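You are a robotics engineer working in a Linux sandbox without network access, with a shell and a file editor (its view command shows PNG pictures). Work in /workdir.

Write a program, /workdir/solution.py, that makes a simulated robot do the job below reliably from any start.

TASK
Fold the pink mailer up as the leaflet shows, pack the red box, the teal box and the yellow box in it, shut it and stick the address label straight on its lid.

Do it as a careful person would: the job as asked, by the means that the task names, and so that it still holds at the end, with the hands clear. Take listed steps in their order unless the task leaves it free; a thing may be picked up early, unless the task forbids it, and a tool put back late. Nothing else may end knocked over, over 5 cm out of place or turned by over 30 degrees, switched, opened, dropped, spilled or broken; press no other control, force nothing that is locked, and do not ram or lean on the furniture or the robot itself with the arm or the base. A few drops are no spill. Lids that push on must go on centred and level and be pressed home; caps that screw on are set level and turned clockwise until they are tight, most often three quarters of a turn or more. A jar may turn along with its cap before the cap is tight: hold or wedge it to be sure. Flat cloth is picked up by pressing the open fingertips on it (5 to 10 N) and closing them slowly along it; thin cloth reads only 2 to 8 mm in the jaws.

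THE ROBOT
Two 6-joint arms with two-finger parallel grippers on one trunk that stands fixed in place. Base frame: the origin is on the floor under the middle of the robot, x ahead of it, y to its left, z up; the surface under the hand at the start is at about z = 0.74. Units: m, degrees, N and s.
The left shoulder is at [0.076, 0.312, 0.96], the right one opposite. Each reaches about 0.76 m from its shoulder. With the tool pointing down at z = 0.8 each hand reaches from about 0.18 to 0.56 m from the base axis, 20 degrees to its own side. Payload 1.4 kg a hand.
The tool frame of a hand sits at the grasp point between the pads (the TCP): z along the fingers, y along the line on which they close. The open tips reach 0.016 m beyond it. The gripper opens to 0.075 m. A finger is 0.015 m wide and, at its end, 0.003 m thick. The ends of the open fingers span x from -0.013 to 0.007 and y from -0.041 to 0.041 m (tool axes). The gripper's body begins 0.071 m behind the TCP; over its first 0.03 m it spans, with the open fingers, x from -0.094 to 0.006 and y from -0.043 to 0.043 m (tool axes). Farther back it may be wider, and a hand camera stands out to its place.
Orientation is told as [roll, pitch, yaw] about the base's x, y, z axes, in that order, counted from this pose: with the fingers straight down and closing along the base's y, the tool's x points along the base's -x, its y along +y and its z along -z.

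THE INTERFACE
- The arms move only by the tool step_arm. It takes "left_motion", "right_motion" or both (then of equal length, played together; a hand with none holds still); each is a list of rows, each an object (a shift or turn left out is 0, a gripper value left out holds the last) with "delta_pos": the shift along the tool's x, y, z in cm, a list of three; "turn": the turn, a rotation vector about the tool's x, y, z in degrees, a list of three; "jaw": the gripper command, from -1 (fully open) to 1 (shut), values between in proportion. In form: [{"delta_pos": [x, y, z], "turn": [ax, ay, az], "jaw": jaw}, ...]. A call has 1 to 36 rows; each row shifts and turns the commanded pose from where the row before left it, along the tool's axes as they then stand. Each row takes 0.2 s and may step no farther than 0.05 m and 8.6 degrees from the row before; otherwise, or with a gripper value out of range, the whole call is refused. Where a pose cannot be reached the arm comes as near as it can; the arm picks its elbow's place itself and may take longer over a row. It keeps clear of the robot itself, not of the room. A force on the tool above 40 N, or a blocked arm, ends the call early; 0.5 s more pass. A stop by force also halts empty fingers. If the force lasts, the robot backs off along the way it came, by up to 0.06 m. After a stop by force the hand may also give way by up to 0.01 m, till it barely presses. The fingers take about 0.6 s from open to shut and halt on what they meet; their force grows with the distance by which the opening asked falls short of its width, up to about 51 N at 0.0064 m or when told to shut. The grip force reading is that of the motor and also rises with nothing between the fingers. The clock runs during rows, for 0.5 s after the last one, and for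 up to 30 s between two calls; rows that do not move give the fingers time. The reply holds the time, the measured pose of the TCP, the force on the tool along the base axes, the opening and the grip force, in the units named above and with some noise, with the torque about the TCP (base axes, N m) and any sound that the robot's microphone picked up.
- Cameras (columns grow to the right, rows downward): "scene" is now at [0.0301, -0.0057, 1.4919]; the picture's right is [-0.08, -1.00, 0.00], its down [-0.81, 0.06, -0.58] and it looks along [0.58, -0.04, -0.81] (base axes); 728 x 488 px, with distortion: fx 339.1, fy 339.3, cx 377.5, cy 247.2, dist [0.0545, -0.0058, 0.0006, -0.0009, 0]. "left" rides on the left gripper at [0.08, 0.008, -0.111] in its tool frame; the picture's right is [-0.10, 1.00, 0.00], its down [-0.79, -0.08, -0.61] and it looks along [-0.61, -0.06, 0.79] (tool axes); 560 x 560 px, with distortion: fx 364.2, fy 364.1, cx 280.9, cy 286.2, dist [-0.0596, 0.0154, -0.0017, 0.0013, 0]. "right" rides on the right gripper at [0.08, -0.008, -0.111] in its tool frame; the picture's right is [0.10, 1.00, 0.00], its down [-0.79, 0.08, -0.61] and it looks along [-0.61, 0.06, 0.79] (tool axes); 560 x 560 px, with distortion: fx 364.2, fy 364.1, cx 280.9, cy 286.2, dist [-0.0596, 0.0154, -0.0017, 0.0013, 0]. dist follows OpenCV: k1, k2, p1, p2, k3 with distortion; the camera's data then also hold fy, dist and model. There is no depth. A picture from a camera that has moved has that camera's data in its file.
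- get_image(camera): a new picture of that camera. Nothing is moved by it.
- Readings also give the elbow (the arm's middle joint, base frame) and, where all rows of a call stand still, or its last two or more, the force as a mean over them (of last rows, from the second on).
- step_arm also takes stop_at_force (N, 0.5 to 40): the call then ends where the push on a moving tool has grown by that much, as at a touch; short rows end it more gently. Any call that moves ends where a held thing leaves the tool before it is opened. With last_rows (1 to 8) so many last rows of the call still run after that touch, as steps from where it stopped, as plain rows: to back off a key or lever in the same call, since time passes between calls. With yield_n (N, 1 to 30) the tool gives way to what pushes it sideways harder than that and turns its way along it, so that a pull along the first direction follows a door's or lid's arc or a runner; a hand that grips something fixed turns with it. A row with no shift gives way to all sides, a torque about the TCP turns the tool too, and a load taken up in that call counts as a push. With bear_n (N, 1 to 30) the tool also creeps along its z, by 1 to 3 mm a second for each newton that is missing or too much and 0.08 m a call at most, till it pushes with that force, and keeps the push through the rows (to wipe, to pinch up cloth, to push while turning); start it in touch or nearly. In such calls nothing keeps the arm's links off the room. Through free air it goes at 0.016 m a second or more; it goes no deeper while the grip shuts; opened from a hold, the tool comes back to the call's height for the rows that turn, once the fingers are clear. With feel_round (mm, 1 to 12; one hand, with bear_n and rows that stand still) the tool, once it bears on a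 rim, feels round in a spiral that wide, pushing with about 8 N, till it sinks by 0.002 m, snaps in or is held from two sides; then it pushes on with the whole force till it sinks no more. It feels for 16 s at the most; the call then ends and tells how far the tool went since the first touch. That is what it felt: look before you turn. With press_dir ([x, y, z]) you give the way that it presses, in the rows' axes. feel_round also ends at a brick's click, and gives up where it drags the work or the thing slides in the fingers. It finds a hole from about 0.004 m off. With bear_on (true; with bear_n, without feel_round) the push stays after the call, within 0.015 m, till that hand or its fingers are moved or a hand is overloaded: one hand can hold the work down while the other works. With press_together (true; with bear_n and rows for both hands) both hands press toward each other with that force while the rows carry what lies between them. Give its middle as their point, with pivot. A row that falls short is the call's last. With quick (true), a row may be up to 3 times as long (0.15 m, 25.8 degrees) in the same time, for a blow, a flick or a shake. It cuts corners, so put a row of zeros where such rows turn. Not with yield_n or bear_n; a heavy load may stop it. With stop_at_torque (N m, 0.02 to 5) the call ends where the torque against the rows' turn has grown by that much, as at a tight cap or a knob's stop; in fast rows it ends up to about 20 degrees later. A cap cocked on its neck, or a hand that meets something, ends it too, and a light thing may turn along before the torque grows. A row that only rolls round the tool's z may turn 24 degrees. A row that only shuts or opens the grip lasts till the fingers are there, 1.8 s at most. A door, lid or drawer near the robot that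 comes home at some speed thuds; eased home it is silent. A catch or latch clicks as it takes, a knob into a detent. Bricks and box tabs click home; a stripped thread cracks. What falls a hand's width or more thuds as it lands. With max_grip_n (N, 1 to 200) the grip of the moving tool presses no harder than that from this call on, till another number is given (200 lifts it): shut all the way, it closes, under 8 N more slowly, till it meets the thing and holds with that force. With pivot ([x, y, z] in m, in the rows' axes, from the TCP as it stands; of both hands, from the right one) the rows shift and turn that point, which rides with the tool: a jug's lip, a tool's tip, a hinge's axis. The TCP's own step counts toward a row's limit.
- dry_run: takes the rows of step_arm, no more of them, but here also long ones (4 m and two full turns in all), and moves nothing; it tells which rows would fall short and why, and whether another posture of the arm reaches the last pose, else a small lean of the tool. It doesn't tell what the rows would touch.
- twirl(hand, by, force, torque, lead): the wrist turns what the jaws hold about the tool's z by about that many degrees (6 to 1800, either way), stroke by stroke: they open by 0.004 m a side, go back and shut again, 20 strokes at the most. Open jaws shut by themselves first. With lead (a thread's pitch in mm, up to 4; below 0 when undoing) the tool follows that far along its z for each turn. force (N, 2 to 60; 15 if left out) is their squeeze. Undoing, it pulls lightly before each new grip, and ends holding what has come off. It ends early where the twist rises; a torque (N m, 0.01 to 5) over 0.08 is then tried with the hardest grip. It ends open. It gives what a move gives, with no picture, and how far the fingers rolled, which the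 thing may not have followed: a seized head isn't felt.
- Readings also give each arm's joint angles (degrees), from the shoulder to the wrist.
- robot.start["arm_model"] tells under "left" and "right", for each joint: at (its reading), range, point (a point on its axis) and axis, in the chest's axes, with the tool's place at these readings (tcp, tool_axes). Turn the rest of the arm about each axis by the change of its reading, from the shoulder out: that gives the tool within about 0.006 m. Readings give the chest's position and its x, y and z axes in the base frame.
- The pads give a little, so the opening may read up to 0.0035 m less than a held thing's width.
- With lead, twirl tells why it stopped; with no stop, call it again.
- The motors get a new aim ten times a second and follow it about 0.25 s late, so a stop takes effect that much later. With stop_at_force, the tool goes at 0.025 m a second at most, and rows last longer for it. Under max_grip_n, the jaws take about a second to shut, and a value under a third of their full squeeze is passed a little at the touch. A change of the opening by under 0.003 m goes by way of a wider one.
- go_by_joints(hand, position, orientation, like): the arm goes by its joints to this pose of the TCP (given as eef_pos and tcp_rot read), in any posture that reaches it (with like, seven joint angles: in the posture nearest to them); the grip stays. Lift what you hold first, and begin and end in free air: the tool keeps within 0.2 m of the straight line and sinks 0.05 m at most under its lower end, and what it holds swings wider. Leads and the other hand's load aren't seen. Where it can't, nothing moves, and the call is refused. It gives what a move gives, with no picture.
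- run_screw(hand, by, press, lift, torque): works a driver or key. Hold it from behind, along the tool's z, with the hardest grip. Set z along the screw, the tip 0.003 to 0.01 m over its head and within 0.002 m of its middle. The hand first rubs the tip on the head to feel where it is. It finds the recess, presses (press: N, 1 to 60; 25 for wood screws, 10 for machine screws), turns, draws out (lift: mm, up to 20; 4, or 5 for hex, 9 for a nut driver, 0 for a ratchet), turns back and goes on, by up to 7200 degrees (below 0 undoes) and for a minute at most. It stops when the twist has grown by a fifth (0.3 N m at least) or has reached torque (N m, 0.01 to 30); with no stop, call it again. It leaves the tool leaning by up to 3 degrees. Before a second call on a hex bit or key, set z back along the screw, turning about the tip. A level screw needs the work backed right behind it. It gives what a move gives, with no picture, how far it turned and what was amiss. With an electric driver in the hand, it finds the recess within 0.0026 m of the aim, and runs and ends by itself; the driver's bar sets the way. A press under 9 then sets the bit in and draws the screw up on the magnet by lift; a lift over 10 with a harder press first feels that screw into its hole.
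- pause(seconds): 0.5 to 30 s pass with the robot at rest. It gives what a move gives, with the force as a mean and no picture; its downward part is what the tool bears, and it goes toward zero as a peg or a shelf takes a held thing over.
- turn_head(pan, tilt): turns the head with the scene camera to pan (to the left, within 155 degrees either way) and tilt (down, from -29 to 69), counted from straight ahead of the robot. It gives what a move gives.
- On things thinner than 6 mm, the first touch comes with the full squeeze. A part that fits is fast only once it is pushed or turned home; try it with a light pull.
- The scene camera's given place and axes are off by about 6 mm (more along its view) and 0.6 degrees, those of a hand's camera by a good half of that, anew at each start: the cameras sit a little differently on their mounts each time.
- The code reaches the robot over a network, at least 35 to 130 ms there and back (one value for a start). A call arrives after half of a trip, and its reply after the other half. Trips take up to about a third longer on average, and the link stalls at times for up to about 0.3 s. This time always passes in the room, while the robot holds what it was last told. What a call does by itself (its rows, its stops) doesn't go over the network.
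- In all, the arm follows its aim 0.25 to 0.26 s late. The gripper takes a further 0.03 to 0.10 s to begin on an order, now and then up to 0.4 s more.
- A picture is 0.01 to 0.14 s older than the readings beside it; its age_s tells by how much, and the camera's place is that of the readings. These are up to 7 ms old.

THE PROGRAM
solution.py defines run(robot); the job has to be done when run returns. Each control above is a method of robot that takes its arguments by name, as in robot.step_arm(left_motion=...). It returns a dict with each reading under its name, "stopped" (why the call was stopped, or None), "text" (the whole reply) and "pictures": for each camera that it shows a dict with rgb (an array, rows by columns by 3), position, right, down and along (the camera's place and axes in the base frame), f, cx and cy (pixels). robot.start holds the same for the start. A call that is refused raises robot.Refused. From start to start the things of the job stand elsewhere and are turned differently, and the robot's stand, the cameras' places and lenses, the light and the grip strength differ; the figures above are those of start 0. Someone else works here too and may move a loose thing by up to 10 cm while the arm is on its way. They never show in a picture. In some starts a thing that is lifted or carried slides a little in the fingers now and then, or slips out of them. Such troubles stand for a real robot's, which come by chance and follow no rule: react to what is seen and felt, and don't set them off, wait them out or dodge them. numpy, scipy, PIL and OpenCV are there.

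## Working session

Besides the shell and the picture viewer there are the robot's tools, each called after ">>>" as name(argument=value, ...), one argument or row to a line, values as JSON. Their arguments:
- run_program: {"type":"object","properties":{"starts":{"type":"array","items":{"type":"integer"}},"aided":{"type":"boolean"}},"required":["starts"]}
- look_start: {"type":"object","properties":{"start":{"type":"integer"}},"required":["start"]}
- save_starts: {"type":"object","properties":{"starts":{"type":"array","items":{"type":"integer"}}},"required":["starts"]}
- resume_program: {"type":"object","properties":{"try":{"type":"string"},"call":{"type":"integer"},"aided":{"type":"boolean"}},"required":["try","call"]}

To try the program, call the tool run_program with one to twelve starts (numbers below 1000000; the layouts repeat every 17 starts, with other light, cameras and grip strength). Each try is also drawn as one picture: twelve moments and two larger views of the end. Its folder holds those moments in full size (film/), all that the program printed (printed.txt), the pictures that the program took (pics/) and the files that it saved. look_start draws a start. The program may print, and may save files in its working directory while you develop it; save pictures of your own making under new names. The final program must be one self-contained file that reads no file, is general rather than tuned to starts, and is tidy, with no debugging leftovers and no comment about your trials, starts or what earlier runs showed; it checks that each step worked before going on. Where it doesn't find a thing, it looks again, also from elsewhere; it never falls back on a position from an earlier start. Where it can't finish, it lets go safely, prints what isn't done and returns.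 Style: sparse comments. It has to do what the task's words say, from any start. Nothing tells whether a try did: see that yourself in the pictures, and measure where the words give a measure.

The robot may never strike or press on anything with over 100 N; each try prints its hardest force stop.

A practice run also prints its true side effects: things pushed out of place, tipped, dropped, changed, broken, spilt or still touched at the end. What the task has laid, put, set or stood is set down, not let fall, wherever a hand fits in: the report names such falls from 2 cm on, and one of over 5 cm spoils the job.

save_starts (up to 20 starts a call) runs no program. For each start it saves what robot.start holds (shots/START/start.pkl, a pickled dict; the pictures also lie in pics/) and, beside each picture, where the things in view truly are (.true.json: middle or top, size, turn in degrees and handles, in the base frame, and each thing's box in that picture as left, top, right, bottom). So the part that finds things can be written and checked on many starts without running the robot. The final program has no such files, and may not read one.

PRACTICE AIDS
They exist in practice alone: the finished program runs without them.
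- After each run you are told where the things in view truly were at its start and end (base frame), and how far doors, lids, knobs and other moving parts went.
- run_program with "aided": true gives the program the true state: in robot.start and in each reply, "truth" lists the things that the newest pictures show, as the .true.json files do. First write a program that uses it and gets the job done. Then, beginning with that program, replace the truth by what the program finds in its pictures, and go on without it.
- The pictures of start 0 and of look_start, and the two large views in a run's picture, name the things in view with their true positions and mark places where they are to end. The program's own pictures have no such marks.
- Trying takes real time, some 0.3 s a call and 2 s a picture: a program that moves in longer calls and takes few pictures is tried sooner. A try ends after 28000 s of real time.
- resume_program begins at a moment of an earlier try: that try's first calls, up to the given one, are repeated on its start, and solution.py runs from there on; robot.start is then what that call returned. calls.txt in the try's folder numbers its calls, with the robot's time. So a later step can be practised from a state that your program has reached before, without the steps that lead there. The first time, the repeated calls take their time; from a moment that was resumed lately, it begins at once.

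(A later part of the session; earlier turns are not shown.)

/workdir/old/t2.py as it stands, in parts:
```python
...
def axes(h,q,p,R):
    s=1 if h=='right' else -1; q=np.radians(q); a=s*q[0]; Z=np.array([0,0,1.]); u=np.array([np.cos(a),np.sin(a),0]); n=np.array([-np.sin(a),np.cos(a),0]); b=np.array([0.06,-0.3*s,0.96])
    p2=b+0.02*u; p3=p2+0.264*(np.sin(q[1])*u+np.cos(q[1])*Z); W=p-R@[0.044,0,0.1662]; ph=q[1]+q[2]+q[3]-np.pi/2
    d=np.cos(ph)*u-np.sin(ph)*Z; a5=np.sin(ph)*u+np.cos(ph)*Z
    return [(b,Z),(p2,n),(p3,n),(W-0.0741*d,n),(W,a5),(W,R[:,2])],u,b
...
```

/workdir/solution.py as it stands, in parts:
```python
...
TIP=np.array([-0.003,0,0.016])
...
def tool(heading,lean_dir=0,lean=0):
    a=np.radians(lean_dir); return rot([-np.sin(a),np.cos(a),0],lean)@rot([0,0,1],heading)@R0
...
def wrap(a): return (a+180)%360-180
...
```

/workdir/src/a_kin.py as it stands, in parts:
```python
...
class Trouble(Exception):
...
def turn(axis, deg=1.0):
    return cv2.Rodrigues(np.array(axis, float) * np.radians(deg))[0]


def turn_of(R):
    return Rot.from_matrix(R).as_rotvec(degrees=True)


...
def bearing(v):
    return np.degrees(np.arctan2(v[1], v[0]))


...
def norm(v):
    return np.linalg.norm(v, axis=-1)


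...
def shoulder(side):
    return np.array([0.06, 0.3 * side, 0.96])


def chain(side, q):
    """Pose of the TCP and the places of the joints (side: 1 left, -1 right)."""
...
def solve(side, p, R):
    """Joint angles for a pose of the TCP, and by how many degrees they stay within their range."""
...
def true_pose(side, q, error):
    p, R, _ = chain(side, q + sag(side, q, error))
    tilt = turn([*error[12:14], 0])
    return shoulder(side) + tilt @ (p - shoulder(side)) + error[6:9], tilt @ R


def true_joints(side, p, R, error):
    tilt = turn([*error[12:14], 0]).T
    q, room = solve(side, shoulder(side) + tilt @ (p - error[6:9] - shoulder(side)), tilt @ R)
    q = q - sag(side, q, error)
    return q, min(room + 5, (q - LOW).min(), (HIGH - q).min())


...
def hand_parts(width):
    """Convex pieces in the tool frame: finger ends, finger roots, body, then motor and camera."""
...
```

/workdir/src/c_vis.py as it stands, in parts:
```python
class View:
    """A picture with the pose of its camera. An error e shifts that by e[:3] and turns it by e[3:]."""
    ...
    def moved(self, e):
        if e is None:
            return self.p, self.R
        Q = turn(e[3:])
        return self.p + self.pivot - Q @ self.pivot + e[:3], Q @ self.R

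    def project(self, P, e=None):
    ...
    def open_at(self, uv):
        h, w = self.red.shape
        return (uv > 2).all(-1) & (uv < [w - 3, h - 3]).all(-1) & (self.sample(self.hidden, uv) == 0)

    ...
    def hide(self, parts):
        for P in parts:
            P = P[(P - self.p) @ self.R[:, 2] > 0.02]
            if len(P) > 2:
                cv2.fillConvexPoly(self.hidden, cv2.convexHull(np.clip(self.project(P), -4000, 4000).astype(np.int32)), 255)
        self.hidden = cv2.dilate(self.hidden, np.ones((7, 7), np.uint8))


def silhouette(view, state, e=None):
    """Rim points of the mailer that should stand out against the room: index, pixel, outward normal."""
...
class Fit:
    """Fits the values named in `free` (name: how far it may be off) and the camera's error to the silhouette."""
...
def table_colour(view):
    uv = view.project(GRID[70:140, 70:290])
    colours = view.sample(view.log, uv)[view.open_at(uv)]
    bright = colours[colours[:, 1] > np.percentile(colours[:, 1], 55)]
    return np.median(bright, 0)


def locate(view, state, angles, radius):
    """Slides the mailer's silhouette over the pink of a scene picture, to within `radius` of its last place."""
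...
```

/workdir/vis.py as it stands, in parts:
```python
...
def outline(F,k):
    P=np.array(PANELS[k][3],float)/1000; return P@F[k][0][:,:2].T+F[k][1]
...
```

View /workdir/tmp/a.png

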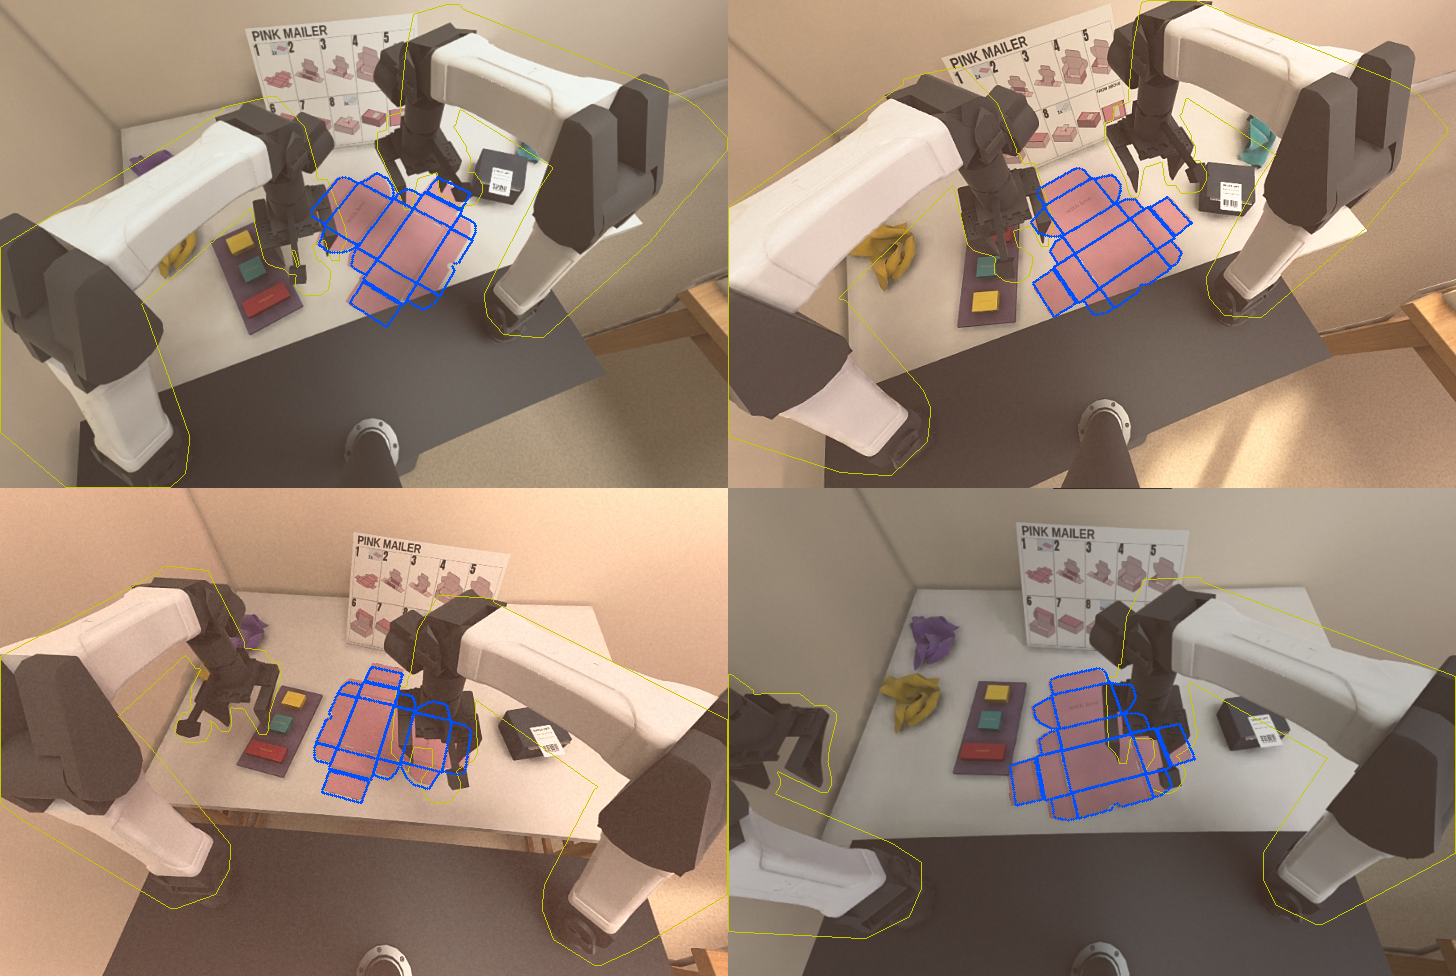

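```bash
cd /workdir; python3 - <<'E'
s=open('src/c_vis.py').read()
s=s.replace('''    bright = colours[colours[:, 1] > np.percentile(colours[:, 1], 55)]
    return np.median(bright, 0)''','''    bright = colours[colours[:, 1] > np.percentile(colours[:, 1], 90) - 0.25]
    red = bright[:, 0] - bright[:, 1]
    return np.median(bright[red < np.percentile(red, 15) + 0.06], 0)''')
open('src/c_vis.py','w').write(s)
E
cat > src/d_rig.py <<'E'


OPEN, SHUT = 0.075, 0.0


class Arm:
    """Turns true poses of a point of the hand into rows, allowing for the arm's errors and its joints' friction."""

    def __init__(self, name, reply):
        self.name, self.side = name, 1 if name == 'left' else -1
        self.error, self.lag, self.point = np.zeros(20), LAG.copy(), TIP
        self.read(reply)
        self.opening = self.width
        self.sync()

    def read(self, reply):
        self.raw = np.array(reply[self.name + '_eef_pos']), Rot.from_euler('xyz', reply[self.name + '_tcp_rot'], degrees=True).as_matrix() @ DOWN
        self.q = solve(self.side, *self.raw)[0]
        self.width = reply[self.name + '_grip_width']
        self.force = np.array(reply[self.name + '_wrist_force'])

    def sync(self):
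        self.sent, self.want, self.lead, self.bias = self.raw, self.q, np.zeros(6), np.zeros(6)

    def learn(self):
        self.bias = np.clip(self.bias + self.q - self.want, -3, 3)
        self.want = self.q

    def pose(self, q=None):
        p, R = true_pose(self.side, self.q if q is None else q, self.error)
        return p + R @ self.point, R

    def aim(self):
        return self.pose(self.want)

    def joints(self, p, R):
        return true_joints(self.side, p - R @ self.point, R, self.error)

    def room(self, poses):
        return min(self.joints(p, R)[1] for p, R, *_ in poses)

    def steps(self, path, speed, spin):
        """path: (place or None, axes or None[, opening]); gives one pose and opening for each row."""
        (p0, R0), w0, out = self.aim(), self.opening, []
        for p, R, *w in path:
            p, R, w = p0 if p is None else p, R0 if R is None else R, w[0] if w else w0
            by = turn_of(R0.T @ R)
            n = int(max(1, np.ceil(max(norm(p - p0) / speed, norm(by) / spin) / 0.2 - 1e-3)))
            out += [(p0 + (p - p0) * k, R0 @ turn(by, k), w0 + (w - w0) * k) for k in np.arange(1, n + 1) / n]
            p0, R0, w0 = p, R, w
        return out

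    def row(self, p, R, opening):
        q = np.clip(self.joints(p, R)[0], LOW + 1, HIGH - 1)
        self.lead = np.clip(self.lead + (q - self.want) / 0.1, -1, 1)
        self.want, self.opening = q, opening
        p, R, _ = chain(self.side, np.clip(q + self.lead * self.lag - self.bias, LOW + 0.5, HIGH - 0.5))
        p0, R0 = self.sent
        shift, by = R0.T @ (p - p0), turn_of(R0.T @ R)
        k = 1 / max(1, norm(shift) / 0.0495, norm(by) / 8.5)
        self.sent = p0 + R0 @ shift * k, R0 @ turn(by, k)
        return {'delta_pos': (shift * k * 100).tolist(), 'turn': (by * k).tolist(), 'jaw': float(np.clip(1 - 2 * opening / OPEN, -1, 1))}

    def parts(self):
        p, R = true_pose(self.side, self.q, self.error)
        j = chain(self.side, self.q)[2]
        return [P @ R.T + p for P in hand_parts(self.width)] + [rod(j[2], j[3], 0.045), rod(j[1] + 0.05 * Z, j[2], 0.042), rod(j[0], j[1], 0.055)]

    def camera(self, q, mount, error):
        p, R = true_pose(self.side, q, error)
        return p + R @ (mount[0] + error[14:17]), R @ turn(error[17:]) @ mount[1]


class Rig:
    def __init__(self, robot):
        self.robot = robot
        self.left, self.right = self.arms = Arm('left', robot.start), Arm('right', robot.start)
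        self.scene_error = np.zeros(6)
        self.mailer = {'x': 0.4, 'y': -0.1, 'a': 0.0}

    def call(self, name, **args):
        reply = getattr(self.robot, name)(**args)
        for arm in self.arms:
            arm.read(reply)
        return reply

    def other(self, arm):
        return self.left if arm is self.right else self.right

    def move(self, paths, speed=0.15, spin=30, wait=0, free=False, **options):
        """paths: arm -> path. With free, the hands end touching nothing, and what they miss their aim by is learnt."""
        steps = {arm: arm.steps(path, speed, spin) for arm, path in paths.items()}
        count = max(map(len, steps.values())) + wait
        for first in range(0, count, 36):
            rows = {arm.name + '_motion': [arm.row(*s[min(k, len(s) - 1)]) for k in range(first, min(first + 36, count))] for arm, s in steps.items()}
            reply = self.call('step_arm', **rows, **options)
            cut = [arm for arm in steps if reply['stopped'] or arm.name + ' hand out of reach' in reply['text']]
            for arm in cut:
                arm.sync()
            if cut:
                return False
        for arm in steps if free else ():
            arm.learn()
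        return True

    def view(self, arm=None):
        name = arm.name if arm else 'scene'
        view = View(self.call('get_image', camera=name)['pictures'][name])
        if arm:
            p, R = arm.raw
            view.mount = R.T @ (view.p - p), R.T @ view.R
            view.p, view.R = arm.camera(arm.q, view.mount, arm.error)
            view.pivot = arm.pose()[0] - view.p
            view.hide(arm.parts()[:7] + self.other(arm).parts())
        else:
            view.p, view.R = view.moved(self.scene_error)
            view.hide(self.left.parts() + self.right.parts())
        return view

    def park(self, *arms):
        paths = {}
        for arm in arms:
            p, R = arm.aim()
            paths[arm] = [(np.array([*p[:2], max(p[2], 0.87)]), None), (np.array([0.3, 0.34 * arm.side - 0.02, 0.92]), tool(0))]
        self.move(paths, speed=0.18, free=True)


class Frame:
    """Places in mm and hand poses about a point of the mailer; x is turned by `way`, y is flipped if `flip` is -1."""

    def __init__(self, rig, arm, u=0, v=0, way=0, flip=1):
        m = rig.mailer
        self.rig, self.arm, self.flip = rig, arm, flip
        self.origin = np.array([m['x'], m['y'], TABLE]) + turn(Z, m['a']) @ [u, v, 0] / 1000
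        self.axes = turn(Z, m['a'] + way)

    def place(self, x, y, z):
        return self.origin + self.axes @ [x, self.flip * y, z] / 1000

    def hand(self, heading, lean_x=0, lean_y=0):
        return self.axes @ tool(self.flip * heading, lean_x, self.flip * lean_y)

    def local(self, p):
        return (p - self.origin) @ self.axes * [1000, 1000 * self.flip, 1000]

    def at(self):
        return self.local(self.arm.pose()[0])

    def path(self, *points):
        """points: (x, y, z[, (heading, lean_x, lean_y) or None[, opening]])"""
        return [(self.place(*p[:3]), self.hand(*p[3]) if len(p) > 3 and p[3] else None, *p[4:]) for p in points]

    def go(self, *points, **options):
        return self.rig.move({self.arm: self.path(*points)}, **options)
E
cat > src/e_cal.py <<'E'


FLAT = {'x': 0.02, 'y': 0.02, 'a': 5}


def find_blank(rig):
    view = rig.view()
    fit = Fit(view, locate(view, rig.mailer, range(0, 360, 6), 0.3), FLAT, (0.006, 0.5), (10, 6, 4, 4))
    if fit.share < 0.7 or fit.count < 100:
        raise Trouble('the flat mailer was not found')
    rig.mailer, rig.scene_error = fit.state, rig.scene_error + fit.e


def lookouts(rig, arm, view):
    """Varied poses from which the hand's camera sees much of the blank's outline."""
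    chance = np.random.RandomState(0)
    edge = rim(rig.mailer)[0][silhouette(rig.view(), rig.mailer)[0]]
    inward = bearing(edge.mean(0) - shoulder(arm.side))
    out = []
    for heading, back, aside in ((0, 10, 0), (45, 0, 25), (85, 15, 0), (70, 40, -10), (0, 40, 15), (-70, 35, 10), (-85, 5, 0), (-45, 10, -30), (0, 5, -20)):
        R = turn(Z, inward) @ tool(heading, -back, aside)
        best = (40, None)
        for tip in chance.uniform([0.28, -0.2, 0.82], [0.52, 0.2, 0.86], (150, 3)) + [0, rig.mailer['y'], 0]:
            body = np.vstack(hand_parts(0)) @ R.T + tip - R @ TIP
            if body[:, 0].max() > 0.6 or body[:, 0].min() < 0.2 or arm.room([(tip, R)]) < 10 or tip[1] * arm.side < -0.2:
                continue
            view.p, view.R = tip + R @ (view.mount[0] - TIP), R @ view.mount[1]
            near = edge[((edge - view.p) @ view.R[:, 2] > 0.05) & (norm(edge - view.p) < 0.4)]
            near = near[view.open_at(view.project(near))] if len(near) else near
            if len(near) > 40:
                score = len(near) * np.linalg.svd(near - near.mean(0))[1][1] ** 0.5 * chance.uniform(1, 1.3)
                best = max(best, (score, tip), key=lambda b: b[0])
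        if best[1] is not None:
            out.append((best[1], R))
    return out


def fit_arm(arm, seen):
    def misses(x):
        out = [x]
        for q, mount, pivot, p, R, weight in seen:
            mp, mR = arm.camera(q, mount, x * ARM_ERROR)
            r = weight @ np.r_[mp + mR @ pivot - p - R @ pivot, turn_of(mR @ R.T)]
            out.append(r / (1 + r @ r / 25) ** 0.4)
        return np.concatenate(out)
    return least_squares(misses, arm.error / ARM_ERROR, max_nfev=12).x * ARM_ERROR


def calibrate(rig, arm):
    """Finds the arm's errors by looking at the flat blank from several sides."""
    seen, slips = [], []
    for tip, R in lookouts(rig, arm, rig.view(arm)):
        if not rig.move({arm: [(tip, R, SHUT)]}, speed=0.18, spin=35):
            continue
        slips.append((arm.lead, arm.q - arm.want))
        view = rig.view(arm)
        reaches = (24, 16, 10, 6, 4) if len(seen) > 2 else (64, 48, 36, 24, 16, 10, 6, 4)
        fit = Fit(view, rig.mailer, {}, (0.012, 4) if len(seen) < 3 else (0.006, 1.5), reaches)
        if fit.share > 0.7 and fit.count > 50:
            noise = np.linalg.inv(fit.info + np.diag([1e3] * 3 + [0.01] * 3)) + np.diag([0.0008] * 3 + [0.15] * 3) ** 2
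            seen.append((arm.q, view.mount, view.pivot @ view.R, *view.moved(fit.e), np.linalg.inv(np.linalg.cholesky(noise))))
            arm.error = fit_arm(arm, seen)
        note('cal', arm.name, fit.count, fit.share, fit.e[:3] * 1000, fit.e[3:], arm.q - arm.want)
    if len(seen) < 5:
        raise Trouble(f'the {arm.name} arm could not be calibrated')
    lead, miss = np.array(slips).transpose(1, 0, 2)
    spread = lead - lead.mean(0)
    arm.lag = arm.lag - (spread * miss).sum(0) / ((spread ** 2).sum(0) + 2)
    note('cal', arm.name, arm.error / ARM_ERROR, arm.lag)
    rig.park(arm)
E
cat > dbg.py <<'E'


import pickle, sys
np.set_printoptions(precision=1, suppress=True, linewidth=250)
TRUTH = {}
SAVED = {}
def fmt(x):
    if isinstance(x, (float, np.floating)): return f'{x:.2f}'.rstrip('0').rstrip('.')
    if isinstance(x, np.ndarray): return '[' + ' '.join(f'{v:.1f}'.replace('.0', '') for v in x.ravel()) + ']'
    return str(x)
def note(*a): print(*map(fmt, a))
def short(n): return ''.join(w[0] for w in n.split()).upper() if n != 'lid' else 'LID'
def angles(): return ' '.join(f"{short(n)}{t['now']:.0f}" for n, t in sorted(TRUTH.items()) if 'now' in t and abs(t['now']) > 1.5 and t['fresh'])
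def mtruth():
    m = TRUTH.get('pink mailer')
    return '' if m is None else f"M{m['centre'][0]*1000:.0f},{m['centre'][1]*1000:.0f},{wrap(m['yaw']+90):.0f}" + (f"/{m['tilt']:.0f}" if m['tilt'] > 0.5 else '')
_call, _move = Rig.call, Rig.move
def call(self, name, **args):
    r = _call(self, name, **args); self.calls = getattr(self, 'calls', 0) + 1; self.clock = r['clock']
    for t in TRUTH.values(): t['fresh'] = False
    for t in r.get('truth', []): TRUTH[t['name'].replace('pink mailer ', '')] = dict(t, fresh=True)
    known = ('clock', 'left_', 'right_', 'chest', 'head pan', 'left joints allow', 'right joints allow', 'stops so far')
    x = [l[:170] for l in r['text'].split('\n') if not l.startswith(known)]
    if name == 'step_arm' and x: print('   >>', x)
    return r
def move(self, paths, speed=0.15, spin=30, tag=None, **k):
    for arm, path in paths.items():
        m = arm.room(arm.steps(path, speed, spin))
        if m < 1: print('!! room', arm.name, round(m), tag)
    ok = _move(self, paths, speed, spin, **k)
    if tag:
        f = Frame(self, None)
        note(f'{tag:8s}', *[x for arm in paths for x in (arm.name[0], 'c', f.local(arm.aim()[0]).round(), 'm', f.local(arm.pose()[0]), 'e', (turn_of(arm.pose()[1] @ arm.aim()[1].T) @ f.axes).round(), 'w', round(arm.width * 1000, 1), 'F', (arm.force @ f.axes).round())], '|', mtruth(), angles())
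    return ok
Rig.call, Rig.move = call, move
def mark(rig, name):
    SAVED[rig.clock] = pickle.dumps((name, {k: v for k, v in rig.__dict__.items() if k not in ('robot', 'arms', 'left', 'right')}, [a.__dict__ for a in rig.arms]))
    pickle.dump(SAVED, open('state.pkl', 'wb')); print(f'== {name}: call {rig.calls} t {rig.clock}', mtruth(), angles())
def restore(rig):
    if 'STATE' not in globals(): return None
    st = pickle.loads(STATE); k = min(st, key=lambda t: abs(t - rig.robot.start['clock']))
    if abs(k - rig.robot.start['clock']) > 0.05: return None
    name, d, arms = pickle.loads(st[k]); rig.__dict__.update(d); SAVED.update({t: v for t, v in st.items() if t <= k})
    for a, x in zip(rig.arms, arms): a.__dict__.update(x)
    print('resumed after', name); return name
def stages(robot, *steps):
    rig = Rig(robot); done = restore(rig); names = [f.__name__ for f in steps]
    for f in steps[names.index(done) + 1 if done else 0:]:
        try: f(rig)
        except Trouble as e:
            print('TROUBLE', e); rig.view(); return
        mark(rig, f.__name__)
E
cat > mk <<'E'
#!/bin/sh
cd /workdir; cat src/*.py dbg.py body.py > solution.py
if [ -n "$1" ]; then python3 -c "
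import glob;print('STATE=',open(glob.glob('runs/$1*/state.pkl')[0],'rb').read())" >> solution.py; fi; python3 -m pyflakes solution.py 2>/dev/null | head; python3 -c "import ast;ast.parse(open('solution.py').read())"; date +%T
E
cat > body.py <<'E'
def prepare(rig):
    rig.call('turn_head', pan=0, tilt=60); rig.park(*rig.arms); find_blank(rig); note(rig.mailer, mtruth())
    for arm in rig.arms: calibrate(rig, arm)

def look(rig, arm=None, free={}):
    view = rig.view(arm); fit = Fit(view, rig.mailer, {**FLAT, **free}, (0.001, 0.2))
    note('   look', np.array([(fit.state[k] - rig.mailer.get(k, 0)) * (1000 if k in 'xy' else 1) for k in fit.keys]), fit.count, fit.share)
    if fit.count > 30: rig.mailer = fit.state

def pinch(rig, arm, name, u, v, way, L, F=7, depth=16, tx=0, gap=4, yaw=0, r0=-3.5, r1=2.5):
    m = Frame(rig, arm, u, v, way); arm.point = TIP
    hd = max((90, -90), key=lambda a: arm.room(m.path((30, 0, 0, (a, 0)), (20, 0, 15, (a, -30))))); sg = np.sign(hd)
    o = lambda r: (hd + yaw * sg, -r, tx * sg); c = L + gap - 37.5
    m.go((c, 0, 50, o(r0), OPEN), free=True); look(rig, arm); m = Frame(rig, arm, u, v, way)
    m.go((c, 0, 22, o(r0)), speed=0.08, free=True); m.go((c, 0, 9, o(r0)), speed=0.04, free=True); a0 = m.at()
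    m.go((c, 0, -depth, o(r0)), speed=0.06); a1 = m.at()
    side = np.sign(m.hand(hd)[:, 1] @ -m.axes[:, 0]); roll = lambda: -side * np.degrees(arm.pose()[1][2, 1]); ra = roll()
    rig.view(arm)
    m.go((c, 0, -depth, o(r1), 0.055), spin=3.75, max_grip_n=F); w1 = arm.width; rb = roll(); an = angles()
    arm.point = TIP + [0, side * w1 / 2, 0]
    rig.move({arm: [(None, m.hand(*o(10)), 0.045), (None, m.hand(*o(30)), 0.04)]}, spin=20)
    rig.view(arm); note(name, f'F{F} dp{depth} tx{tx} yaw{yaw}', a0 - [c, 0, 9], a1 - [c, 0, 0], 'roll', ra, rb, 'w', w1 * 1000, arm.width * 1000, an, '>', angles())
    ok = arm.width > w1 - 0.006; arm.point = TIP
    rig.move({arm: [(None, None, OPEN)]}, max_grip_n=200); p = arm.aim()[0]
    rig.move({arm: [(p + 0.03 * Z, None), (p + 0.06 * Z, m.hand(hd))]}, free=True)
    return ok

def trials(rig):
    import itertools
    P = itertools.cycle([dict(), dict(F=10, depth=22), dict(F=5), dict(tx=-4, yaw=0), dict(tx=4)])
    for name, (u, v, t, L) in dict(RIW=(0, -155, -90, 62), RBE=(80, -88.5, -90, 50), FW=(-56, 30, 180, 61.5), LIW=(0, 155, 90, 62), LBE=(80, 88.5, 90, 50), LFE=(-80, 88.5, 90, 50), RFE=(-80, -88.5, -90, 50)).items():
        for k in range(2):
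            room = lambda arm: max(arm.room(Frame(rig, arm, u, v, t).path((30, 0, 0, (a, 0)), (20, 0, 15, (a, -30)))) for a in (90, -90))
            arm = max(rig.arms, key=room)
            if room(arm) < 5 or Frame(rig, arm, u, v, t).place(30, 0, 0)[0] < 0.26: break
            if k == 0: rig.park(rig.other(arm))
            if pinch(rig, arm, name + arm.name[0], u, v, t, L, **next(P)): break

def run(robot): stages(robot, prepare, trials)
E
./mk
```

```text
00:57:41
```

>>> run_program(
  starts=[15],
  aided=true,
)

```text
start 15: the program crashed; ended at 4 s after 3 calls; force stops 0; side effects: none; picture: runs/038_start15/film.png
truly, at the start (base frame, m): pink mailer middle [0.394, -0.113, 0.741], turned -92.0 degrees; red box middle [0.677, 0.189, 0.759], turned -104.0 degrees; pink mailer inside top [0.398, -0.113, 0.742], turned -92.0 degrees; teal box middle [0.595, 0.209, 0.76], turned -104.0 degrees; yellow box middle [0.512, 0.229, 0.759], turned -104.0 degrees; pink mailer right outer wall middle [0.39, -0.235, 0.741], turned to -0.0 degrees (shut 90.0, open 0.0); pink mailer right front ear middle [0.305, -0.223, 0.741], turned to -0.0 degrees (shut 90.0, open 0.0); pink mailer front wall middle [0.308, -0.11, 0.741], turned to 0.0 degrees (shut 90.0, open 0.0); pink mailer right wall top middle [0.388, -0.268, 0.741], turned to 0.0 degrees (shut 90.0, open 0.0); pink mailer left inner wall middle [0.402, 0.075, 0.741], turned to 0.0 degrees (shut 90.0, open 0.0); pink mailer left wall top middle [0.401, 0.042, 0.741], turned to 0.0 degrees (shut 90.0, open 0.0); pink mailer left front ear middle [0.314, 0.003, 0.741], turned to -0.0 degrees (shut 90.0, open 0.0); pink mailer right back ear middle [0.475, -0.23, 0.741], turned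 to 0.0 degrees (shut 90.0, open 0.0); pink mailer right inner wall middle [0.387, -0.301, 0.741], turned to 0.0 degrees (shut 90.0, open 0.0); pink mailer back wall middle [0.481, -0.117, 0.741], turned to -0.0 degrees (shut 90.0, open 0.0); pink mailer left outer wall middle [0.399, 0.009, 0.741], turned to -0.0 degrees (shut 90.0, open 0.0)
truly, at the end (base frame, m): pink mailer middle [0.394, -0.113, 0.741], turned -92.0 degrees; red box middle [0.677, 0.189, 0.759], turned -104.0 degrees; pink mailer inside top [0.398, -0.113, 0.742], turned -92.0 degrees; teal box middle [0.595, 0.209, 0.76], turned -104.0 degrees; yellow box middle [0.512, 0.229, 0.759], turned -104.0 degrees; address label middle [0.43, -0.518, 0.815], turned -83.0 degrees; pink mailer right inner wall middle [0.387, -0.301, 0.741], turned to 0.0 degrees (shut 90.0, open 0.0); pink mailer right wall top middle [0.388, -0.268, 0.741], turned to 0.0 degrees (shut 90.0, open 0.0); pink mailer right front ear middle [0.305, -0.223, 0.741], turned to -0.0 degrees (shut 90.0, open 0.0); pink mailer right outer wall middle [0.39, -0.235, 0.741], turned to -0.0 degrees (shut 90.0, open 0.0); label feeder middle [0.472, -0.513, 0.777], turned -83.0 degrees; pink mailer right back ear middle [0.475, -0.23, 0.741], turned to 0.0 degrees (shut 90.0, open 0.0); pink mailer front wall middle [0.308, -0.11, 0.741], turned to 0.0 degrees (shut 90.0, open 0.0); pink mailer left inner wall middle [0.402, 0.075, 0.741], turned to 0.0 degrees (shut 90.0, open 0.0); yellow polishing cloth middle [0.59, 0.377, 0.757], its own corners [[0.492, 0.399, 0.741], [0.532, 0.38, 0.742], [0.667, 0.332, 0.741], [0.653, 0.462, 0.741]], 27% lying open; pink mailer right lid wing middle [0.564, -0.226, 0.741], turned to 0.0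 degrees (shut 90.0, open 0.0)
truly, parts that move: pink mailer right outer wall turns from 90 (shut) to 0 (open) degrees: -0 at the start, -0 to -0 on the way, -0 at the end; pink mailer right front ear turns from 90 (shut) to 0 (open) degrees: -0 at the start, -0 to -0 on the way, -0 at the end; pink mailer front wall turns from 90 (shut) to 0 (open) degrees: 0 at the start, 0 to 0 on the way, 0 at the end; pink mailer right wall top turns from 90 (shut) to 0 (open) degrees: 0 at the start, 0 to 0 on the way, 0 at the end; pink mailer left inner wall turns from 90 (shut) to 0 (open) degrees: 0 at the start, 0 to 0 on the way, 0 at the end; pink mailer left wall top turns from 90 (shut) to 0 (open) degrees: 0 at the start, 0 to 0 on the way, 0 at the end; pink mailer left front ear turns from 90 (shut) to 0 (open) degrees: -0 at the start, -0 to -0 on the way, -0 at the end; pink mailer right back ear turns from 90 (shut) to 0 (open) degrees: 0 at the start, 0 to 0 on the way, 0 at the end
Traceback (most recent call last):
  File "solution.py", line 665, in run
    def run(robot): stages(robot, prepare, trials)
                    ~~~~~~^^^^^^^^^^^^^^^^^^^^^^^^
  File "solution.py", line 623, in stages
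    try: f(rig)
         ~^^^^^
  File "solution.py", line 628, in prepare
    rig.call('turn_head', pan=0, tilt=60); rig.park(*rig.arms); find_blank(rig); note(rig.mailer, mtruth())
                                                                ~~~~~~~~~~^^^^^
  File "solution.py", line 511, in find_blank
    view = rig.view()
  File "solution.py", line 458, in view
    view = View(self.call('get_image', camera=name)['pictures'][name])
                ~~~~~~~~~^^^^^^^^^^^^^^^^^^^^^^^^^^
  File "solution.py", line 593, in call
    r = _call(self, name, **args); self.calls = getattr(self, 'calls', 0) + 1; self.clock = r['clock']
  File "solution.py", line 434, in call
    arm.read(reply)
    ~~~~~~~~^^^^^^^
  File "solution.py", line 367, in read
    self.raw = np.array(reply[self.name + '_eef_pos']), Rot.from_euler('xyz', reply[self.name + '_tcp_rot'], degrees=True).as_matrix() @ DOWN
                        ~~~~~^^^^^^^^^^^^^^^^^^^^^^^^
KeyError: 'left_eef_pos'
```

```bash
cd /workdir && ls && wc -l src/*.py dbg.py body.py && cat src/a_kin.py src/b_model.py
```

```text
body.py
crop.py
dbg.py
dry.py
geo.py
kin.py
lib0.py
lib1.py
lib2.py
mail.py
mk
old
pics
runs
sheet.py
shots
solution.py
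src
start0
state.pkl
t.py
tmp
tv.py
vis.py
  125 src/a_kin.py
   67 src/b_model.py
  158 src/c_vis.py
  154 src/d_rig.py
   70 src/e_cal.py
   52 dbg.py
   39 body.py
  665 total
import cv2
import numpy as np
from scipy.optimize import least_squares
from scipy.spatial.transform import Rotation as Rot

TABLE = 0.74
X, Y, Z = np.eye(3)
DOWN = np.diag([-1.0, 1.0, -1.0])
TIP = np.array([0.0, 0.0, 0.016])
WRIST = np.array([0.044, 0.0, 0.1662])
UPPER, FORE, KNEE, LINK = 0.264, np.hypot(0.245, 0.06), np.arctan2(0.06, 0.245), 0.0741
LOW = np.array([-148, -88, 2, -88, 2, -118.0])
HIGH = np.array([173, 118, 175, 88, 178, 118.0])
LAG = np.array([0.23, 0.85, 0.6, 0.52, 0.53, 0.47])
# errors of an arm: joint zeros, shift, sag, tilt of its foot, shift and turn of its camera
ARM_ERROR = np.array([2.5] * 6 + [0.02] * 3 + [0.6] * 3 + [0.6] * 2 + [0.004] * 3 + [0.4] * 3)


class Trouble(Exception):
    pass


def turn(axis, deg=1.0):
    return cv2.Rodrigues(np.array(axis, float) * np.radians(deg))[0]


def turn_of(R):
    return Rot.from_matrix(R).as_rotvec(degrees=True)


def unit(deg):
    return np.array([np.cos(np.radians(deg)), np.sin(np.radians(deg)), 0.0])


def bearing(v):
    return np.degrees(np.arctan2(v[1], v[0]))


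def wrap(deg):
    return (deg + 180) % 360 - 180


def norm(v):
    return np.linalg.norm(v, axis=-1)


def tool(heading, lean_x=0.0, lean_y=0.0):
    """Fingers down, heel of the hand towards `heading`, then the wrist leant towards x and y."""
    return turn([-lean_y, lean_x, 0]) @ turn(Z, heading) @ DOWN


def shoulder(side):
    return np.array([0.06, 0.3 * side, 0.96])


def chain(side, q):
    """Pose of the TCP and the places of the joints (side: 1 left, -1 right)."""
    a, b, c, d, e, f = np.radians(q)
    u = unit(-side * q[0])
    n = np.array([-u[1], u[0], 0.0])
    fore = b + c - np.pi / 2
    pitch = fore + d
    joints = [shoulder(side) + 0.02 * u]
    for length, slope in ((UPPER, b - np.pi / 2), (FORE, fore - KNEE), (LINK, pitch)):
        joints.append(joints[-1] + length * (np.cos(slope) * u - np.sin(slope) * Z))
    back = -np.sin(pitch) * u - np.cos(pitch) * Z
    z = np.sin(e) * (np.cos(pitch) * u - np.sin(pitch) * Z) - side * np.cos(e) * n
    x = np.cos(f) * back - side * np.sin(f) * np.cross(z, back)
    R = np.array([x, np.cross(z, x), z]).T
    return joints[3] + R @ WRIST, R, np.array(joints)


def solve(side, p, R):
    """Joint angles for a pose of the TCP, and by how many degrees they stay within their range."""
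    w = p - R @ WRIST - shoulder(side)
    a = bearing(w)
    u = unit(a)
    z = R[:, 2]
    swing = np.arcsin(np.clip(z[1] * u[0] - z[0] * u[1], -1, 1))
    pitch = np.arctan2(-z[2], z @ u)
    r, h = w @ u - 0.02 - LINK * np.cos(pitch), w[2] + LINK * np.sin(pitch)
    d = np.hypot(r, h)
    c = (UPPER ** 2 + d * d - FORE ** 2) / (2 * UPPER * d)
    b = np.pi / 2 - np.arctan2(h, r) - np.arccos(np.clip(c, -1, 1))
    fore = KNEE - np.arctan2(h - UPPER * np.cos(b), r - UPPER * np.sin(b))
    back = -np.sin(pitch) * u - np.cos(pitch) * Z
    roll = np.arctan2(R[:, 0] @ np.cross(z, back), R[:, 0] @ back)
    q = np.degrees([np.radians(-side * a), b, np.pi / 2 + fore - b, pitch - fore, np.pi / 2 + side * swing, -side * roll])
    return q, min((q - LOW).min(), (HIGH - q).min(), (UPPER + FORE - 0.012 - d) * 1000)


def sag(side, q, error):
    joints = chain(side, q)[2]
    return error[:6] + np.r_[0, error[9:12] * ((joints[3] - joints[:3]) @ unit(-side * q[0])) / 0.3, 0, 0]


def true_pose(side, q, error):
    p, R, _ = chain(side, q + sag(side, q, error))
    tilt = turn([*error[12:14], 0])
    return shoulder(side) + tilt @ (p - shoulder(side)) + error[6:9], tilt @ R


def true_joints(side, p, R, error):
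    tilt = turn([*error[12:14], 0]).T
    q, room = solve(side, shoulder(side) + tilt @ (p - error[6:9] - shoulder(side)), tilt @ R)
    q = q - sag(side, q, error)
    return q, min(room + 5, (q - LOW).min(), (HIGH - q).min())


def corners(xs, ys, zs):
    return np.array([[x, y, z] for x in xs for y in ys for z in zs], float)


def rod(a, b, r):
    return np.vstack([p + r * np.vstack([np.eye(3), -np.eye(3), corners(*[(-0.58, 0.58)] * 3)]) for p in (a, b)])


def hand_parts(width):
    """Convex pieces in the tool frame: finger ends, finger roots, body, then motor and camera."""
    profile = [(0.0, 0.007, 0.0025), (0.026, 0.028, 0.006), (0.045, 0.052, 0.014), (0.064, 0.094, 0.022), (0.087, 0.094, 0.022)]
    parts = [np.vstack([corners((-x, 0.007), (s * width / 2, s * (width / 2 + t)), (0.016 - h,)) for h, x, t in piece])
             for piece in (profile[:2], profile[1:3], profile[2:]) for s in (1, -1)]
    return parts + [corners((-0.094, 0.006), (-0.043, 0.043), (-0.071, -0.101)),
                    rod([-0.044, 0, -0.11], [-0.044, 0, -0.17], 0.032),
                    rod([0.087, 0, -0.12], [0.087, 0, -0.122], 0.02), rod([0.08, 0, -0.125], [-0.02, 0, -0.125], 0.007)]


def rect(u0, u1, v0, v1):
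    return [(u0, v0), (u1, v0), (u1, v1), (u0, v1)]


def mirrored(half):
    return half + [(u, -v) for u, v in half[::-1]]


def blank():
    """name: parent, a point of the crease, its direction, outline; mm, u towards the lid, v to the left."""
    panels = {
        'base': (None, (0, 0), (0, 1), rect(-56, 56, -90.7, 90.7)),
        'front': ('base', (-56, 0), (0, 1), mirrored([(-56, 88.5), (-117.5, 88.5), (-117.5, 10), (-110, 7), (-107, 1)])),
        'back': ('base', (56, 0), (0, -1), rect(56, 118, -88.5, 88.5)),
        'lid': ('back', (118, 0), (0, -1), rect(118, 227.3, -82.7, 82.7)),
        'flap': ('lid', (227.3, 0), (0, -1), mirrored([(227.3, 78), (265, 78), (274, 75.5), (281, 69), (283.5, 60)]))}
    ear = [(57.5, 88.5), (115.5, 88.5), (115.5, 108), (111, 120), (100, 138.6), (57.5, 138.6)]
    wing = [(120, 82.7), (222, 82.7), (203, 136), (165, 136), (149, 126), (136, 113.5), (124.5, 99)]
    for n, s in (('L', 1), ('R', -1)):
        for name, parent, v, shape in (
                ('front ear', 'front', 88.5, [(-u, v) for u, v in ear]), ('back ear', 'back', 88.5, ear),
                ('outer', 'base', 90.7, rect(-57, 57, 90.7, 152.3)), ('top', n + 'outer', 152.3, rect(-54, 54, 152.3, 157)),
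                ('inner', n + 'top', 157, [(-53.6, 157), (53.6, 157), (50.8, 217), (-50.8, 217)]), ('wing', 'lid', 82.7, wing)):
            panels[n + name] = (parent, (0, s * v), (s, 0), [(u, s * w) for u, w in shape])
    return panels


PANELS = blank()
NAMES = list(PANELS)


def rim_samples():
    out = []
    for i, (_, _, _, shape) in enumerate(PANELS.values()):
        shape = np.array(shape, float)
        for a, b in zip(shape, np.roll(shape, -1, 0)):
            n = int(norm(b - a) / 5)
            out += [[i, *(a + (b - a) * (k + 0.5) / n), 0, *((b - a) / norm(b - a)), 0] for k in range(n)]
    out = np.array(out)
    return out[:, 0].astype(int), out[:, 1:4] / 1000, out[:, 4:]


RIM_PANEL, RIM, RIM_DIR = rim_samples()


def frames(state):
    """Pose of each panel; state holds x, y, a (the way to the lid) and the angles of the creases."""
    out = {'base': (turn(Z, state['a']), np.array([state['x'], state['y'], TABLE + 0.0008]))}
    for name in NAMES[1:]:
        parent, at, axis, _ = PANELS[name]
        R, t = out[parent]
        if state.get(name):
            Q, at = turn([*axis, 0], state[name]), np.array([*at, 0]) / 1000
            R, t = R @ Q, t + R @ (at - Q @ at)
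        out[name] = (R, t)
    return out


def outlines(state):
    return [np.array(PANELS[name][3]) / 1000 @ R[:, :2].T + t for name, (R, t) in frames(state).items()]


def rim(state):
    R, t = (np.array(x)[RIM_PANEL] for x in zip(*frames(state).values()))
    return np.einsum('nij,nj->ni', R, RIM) + t, np.einsum('nij,nj->ni', R, RIM_DIR)
```

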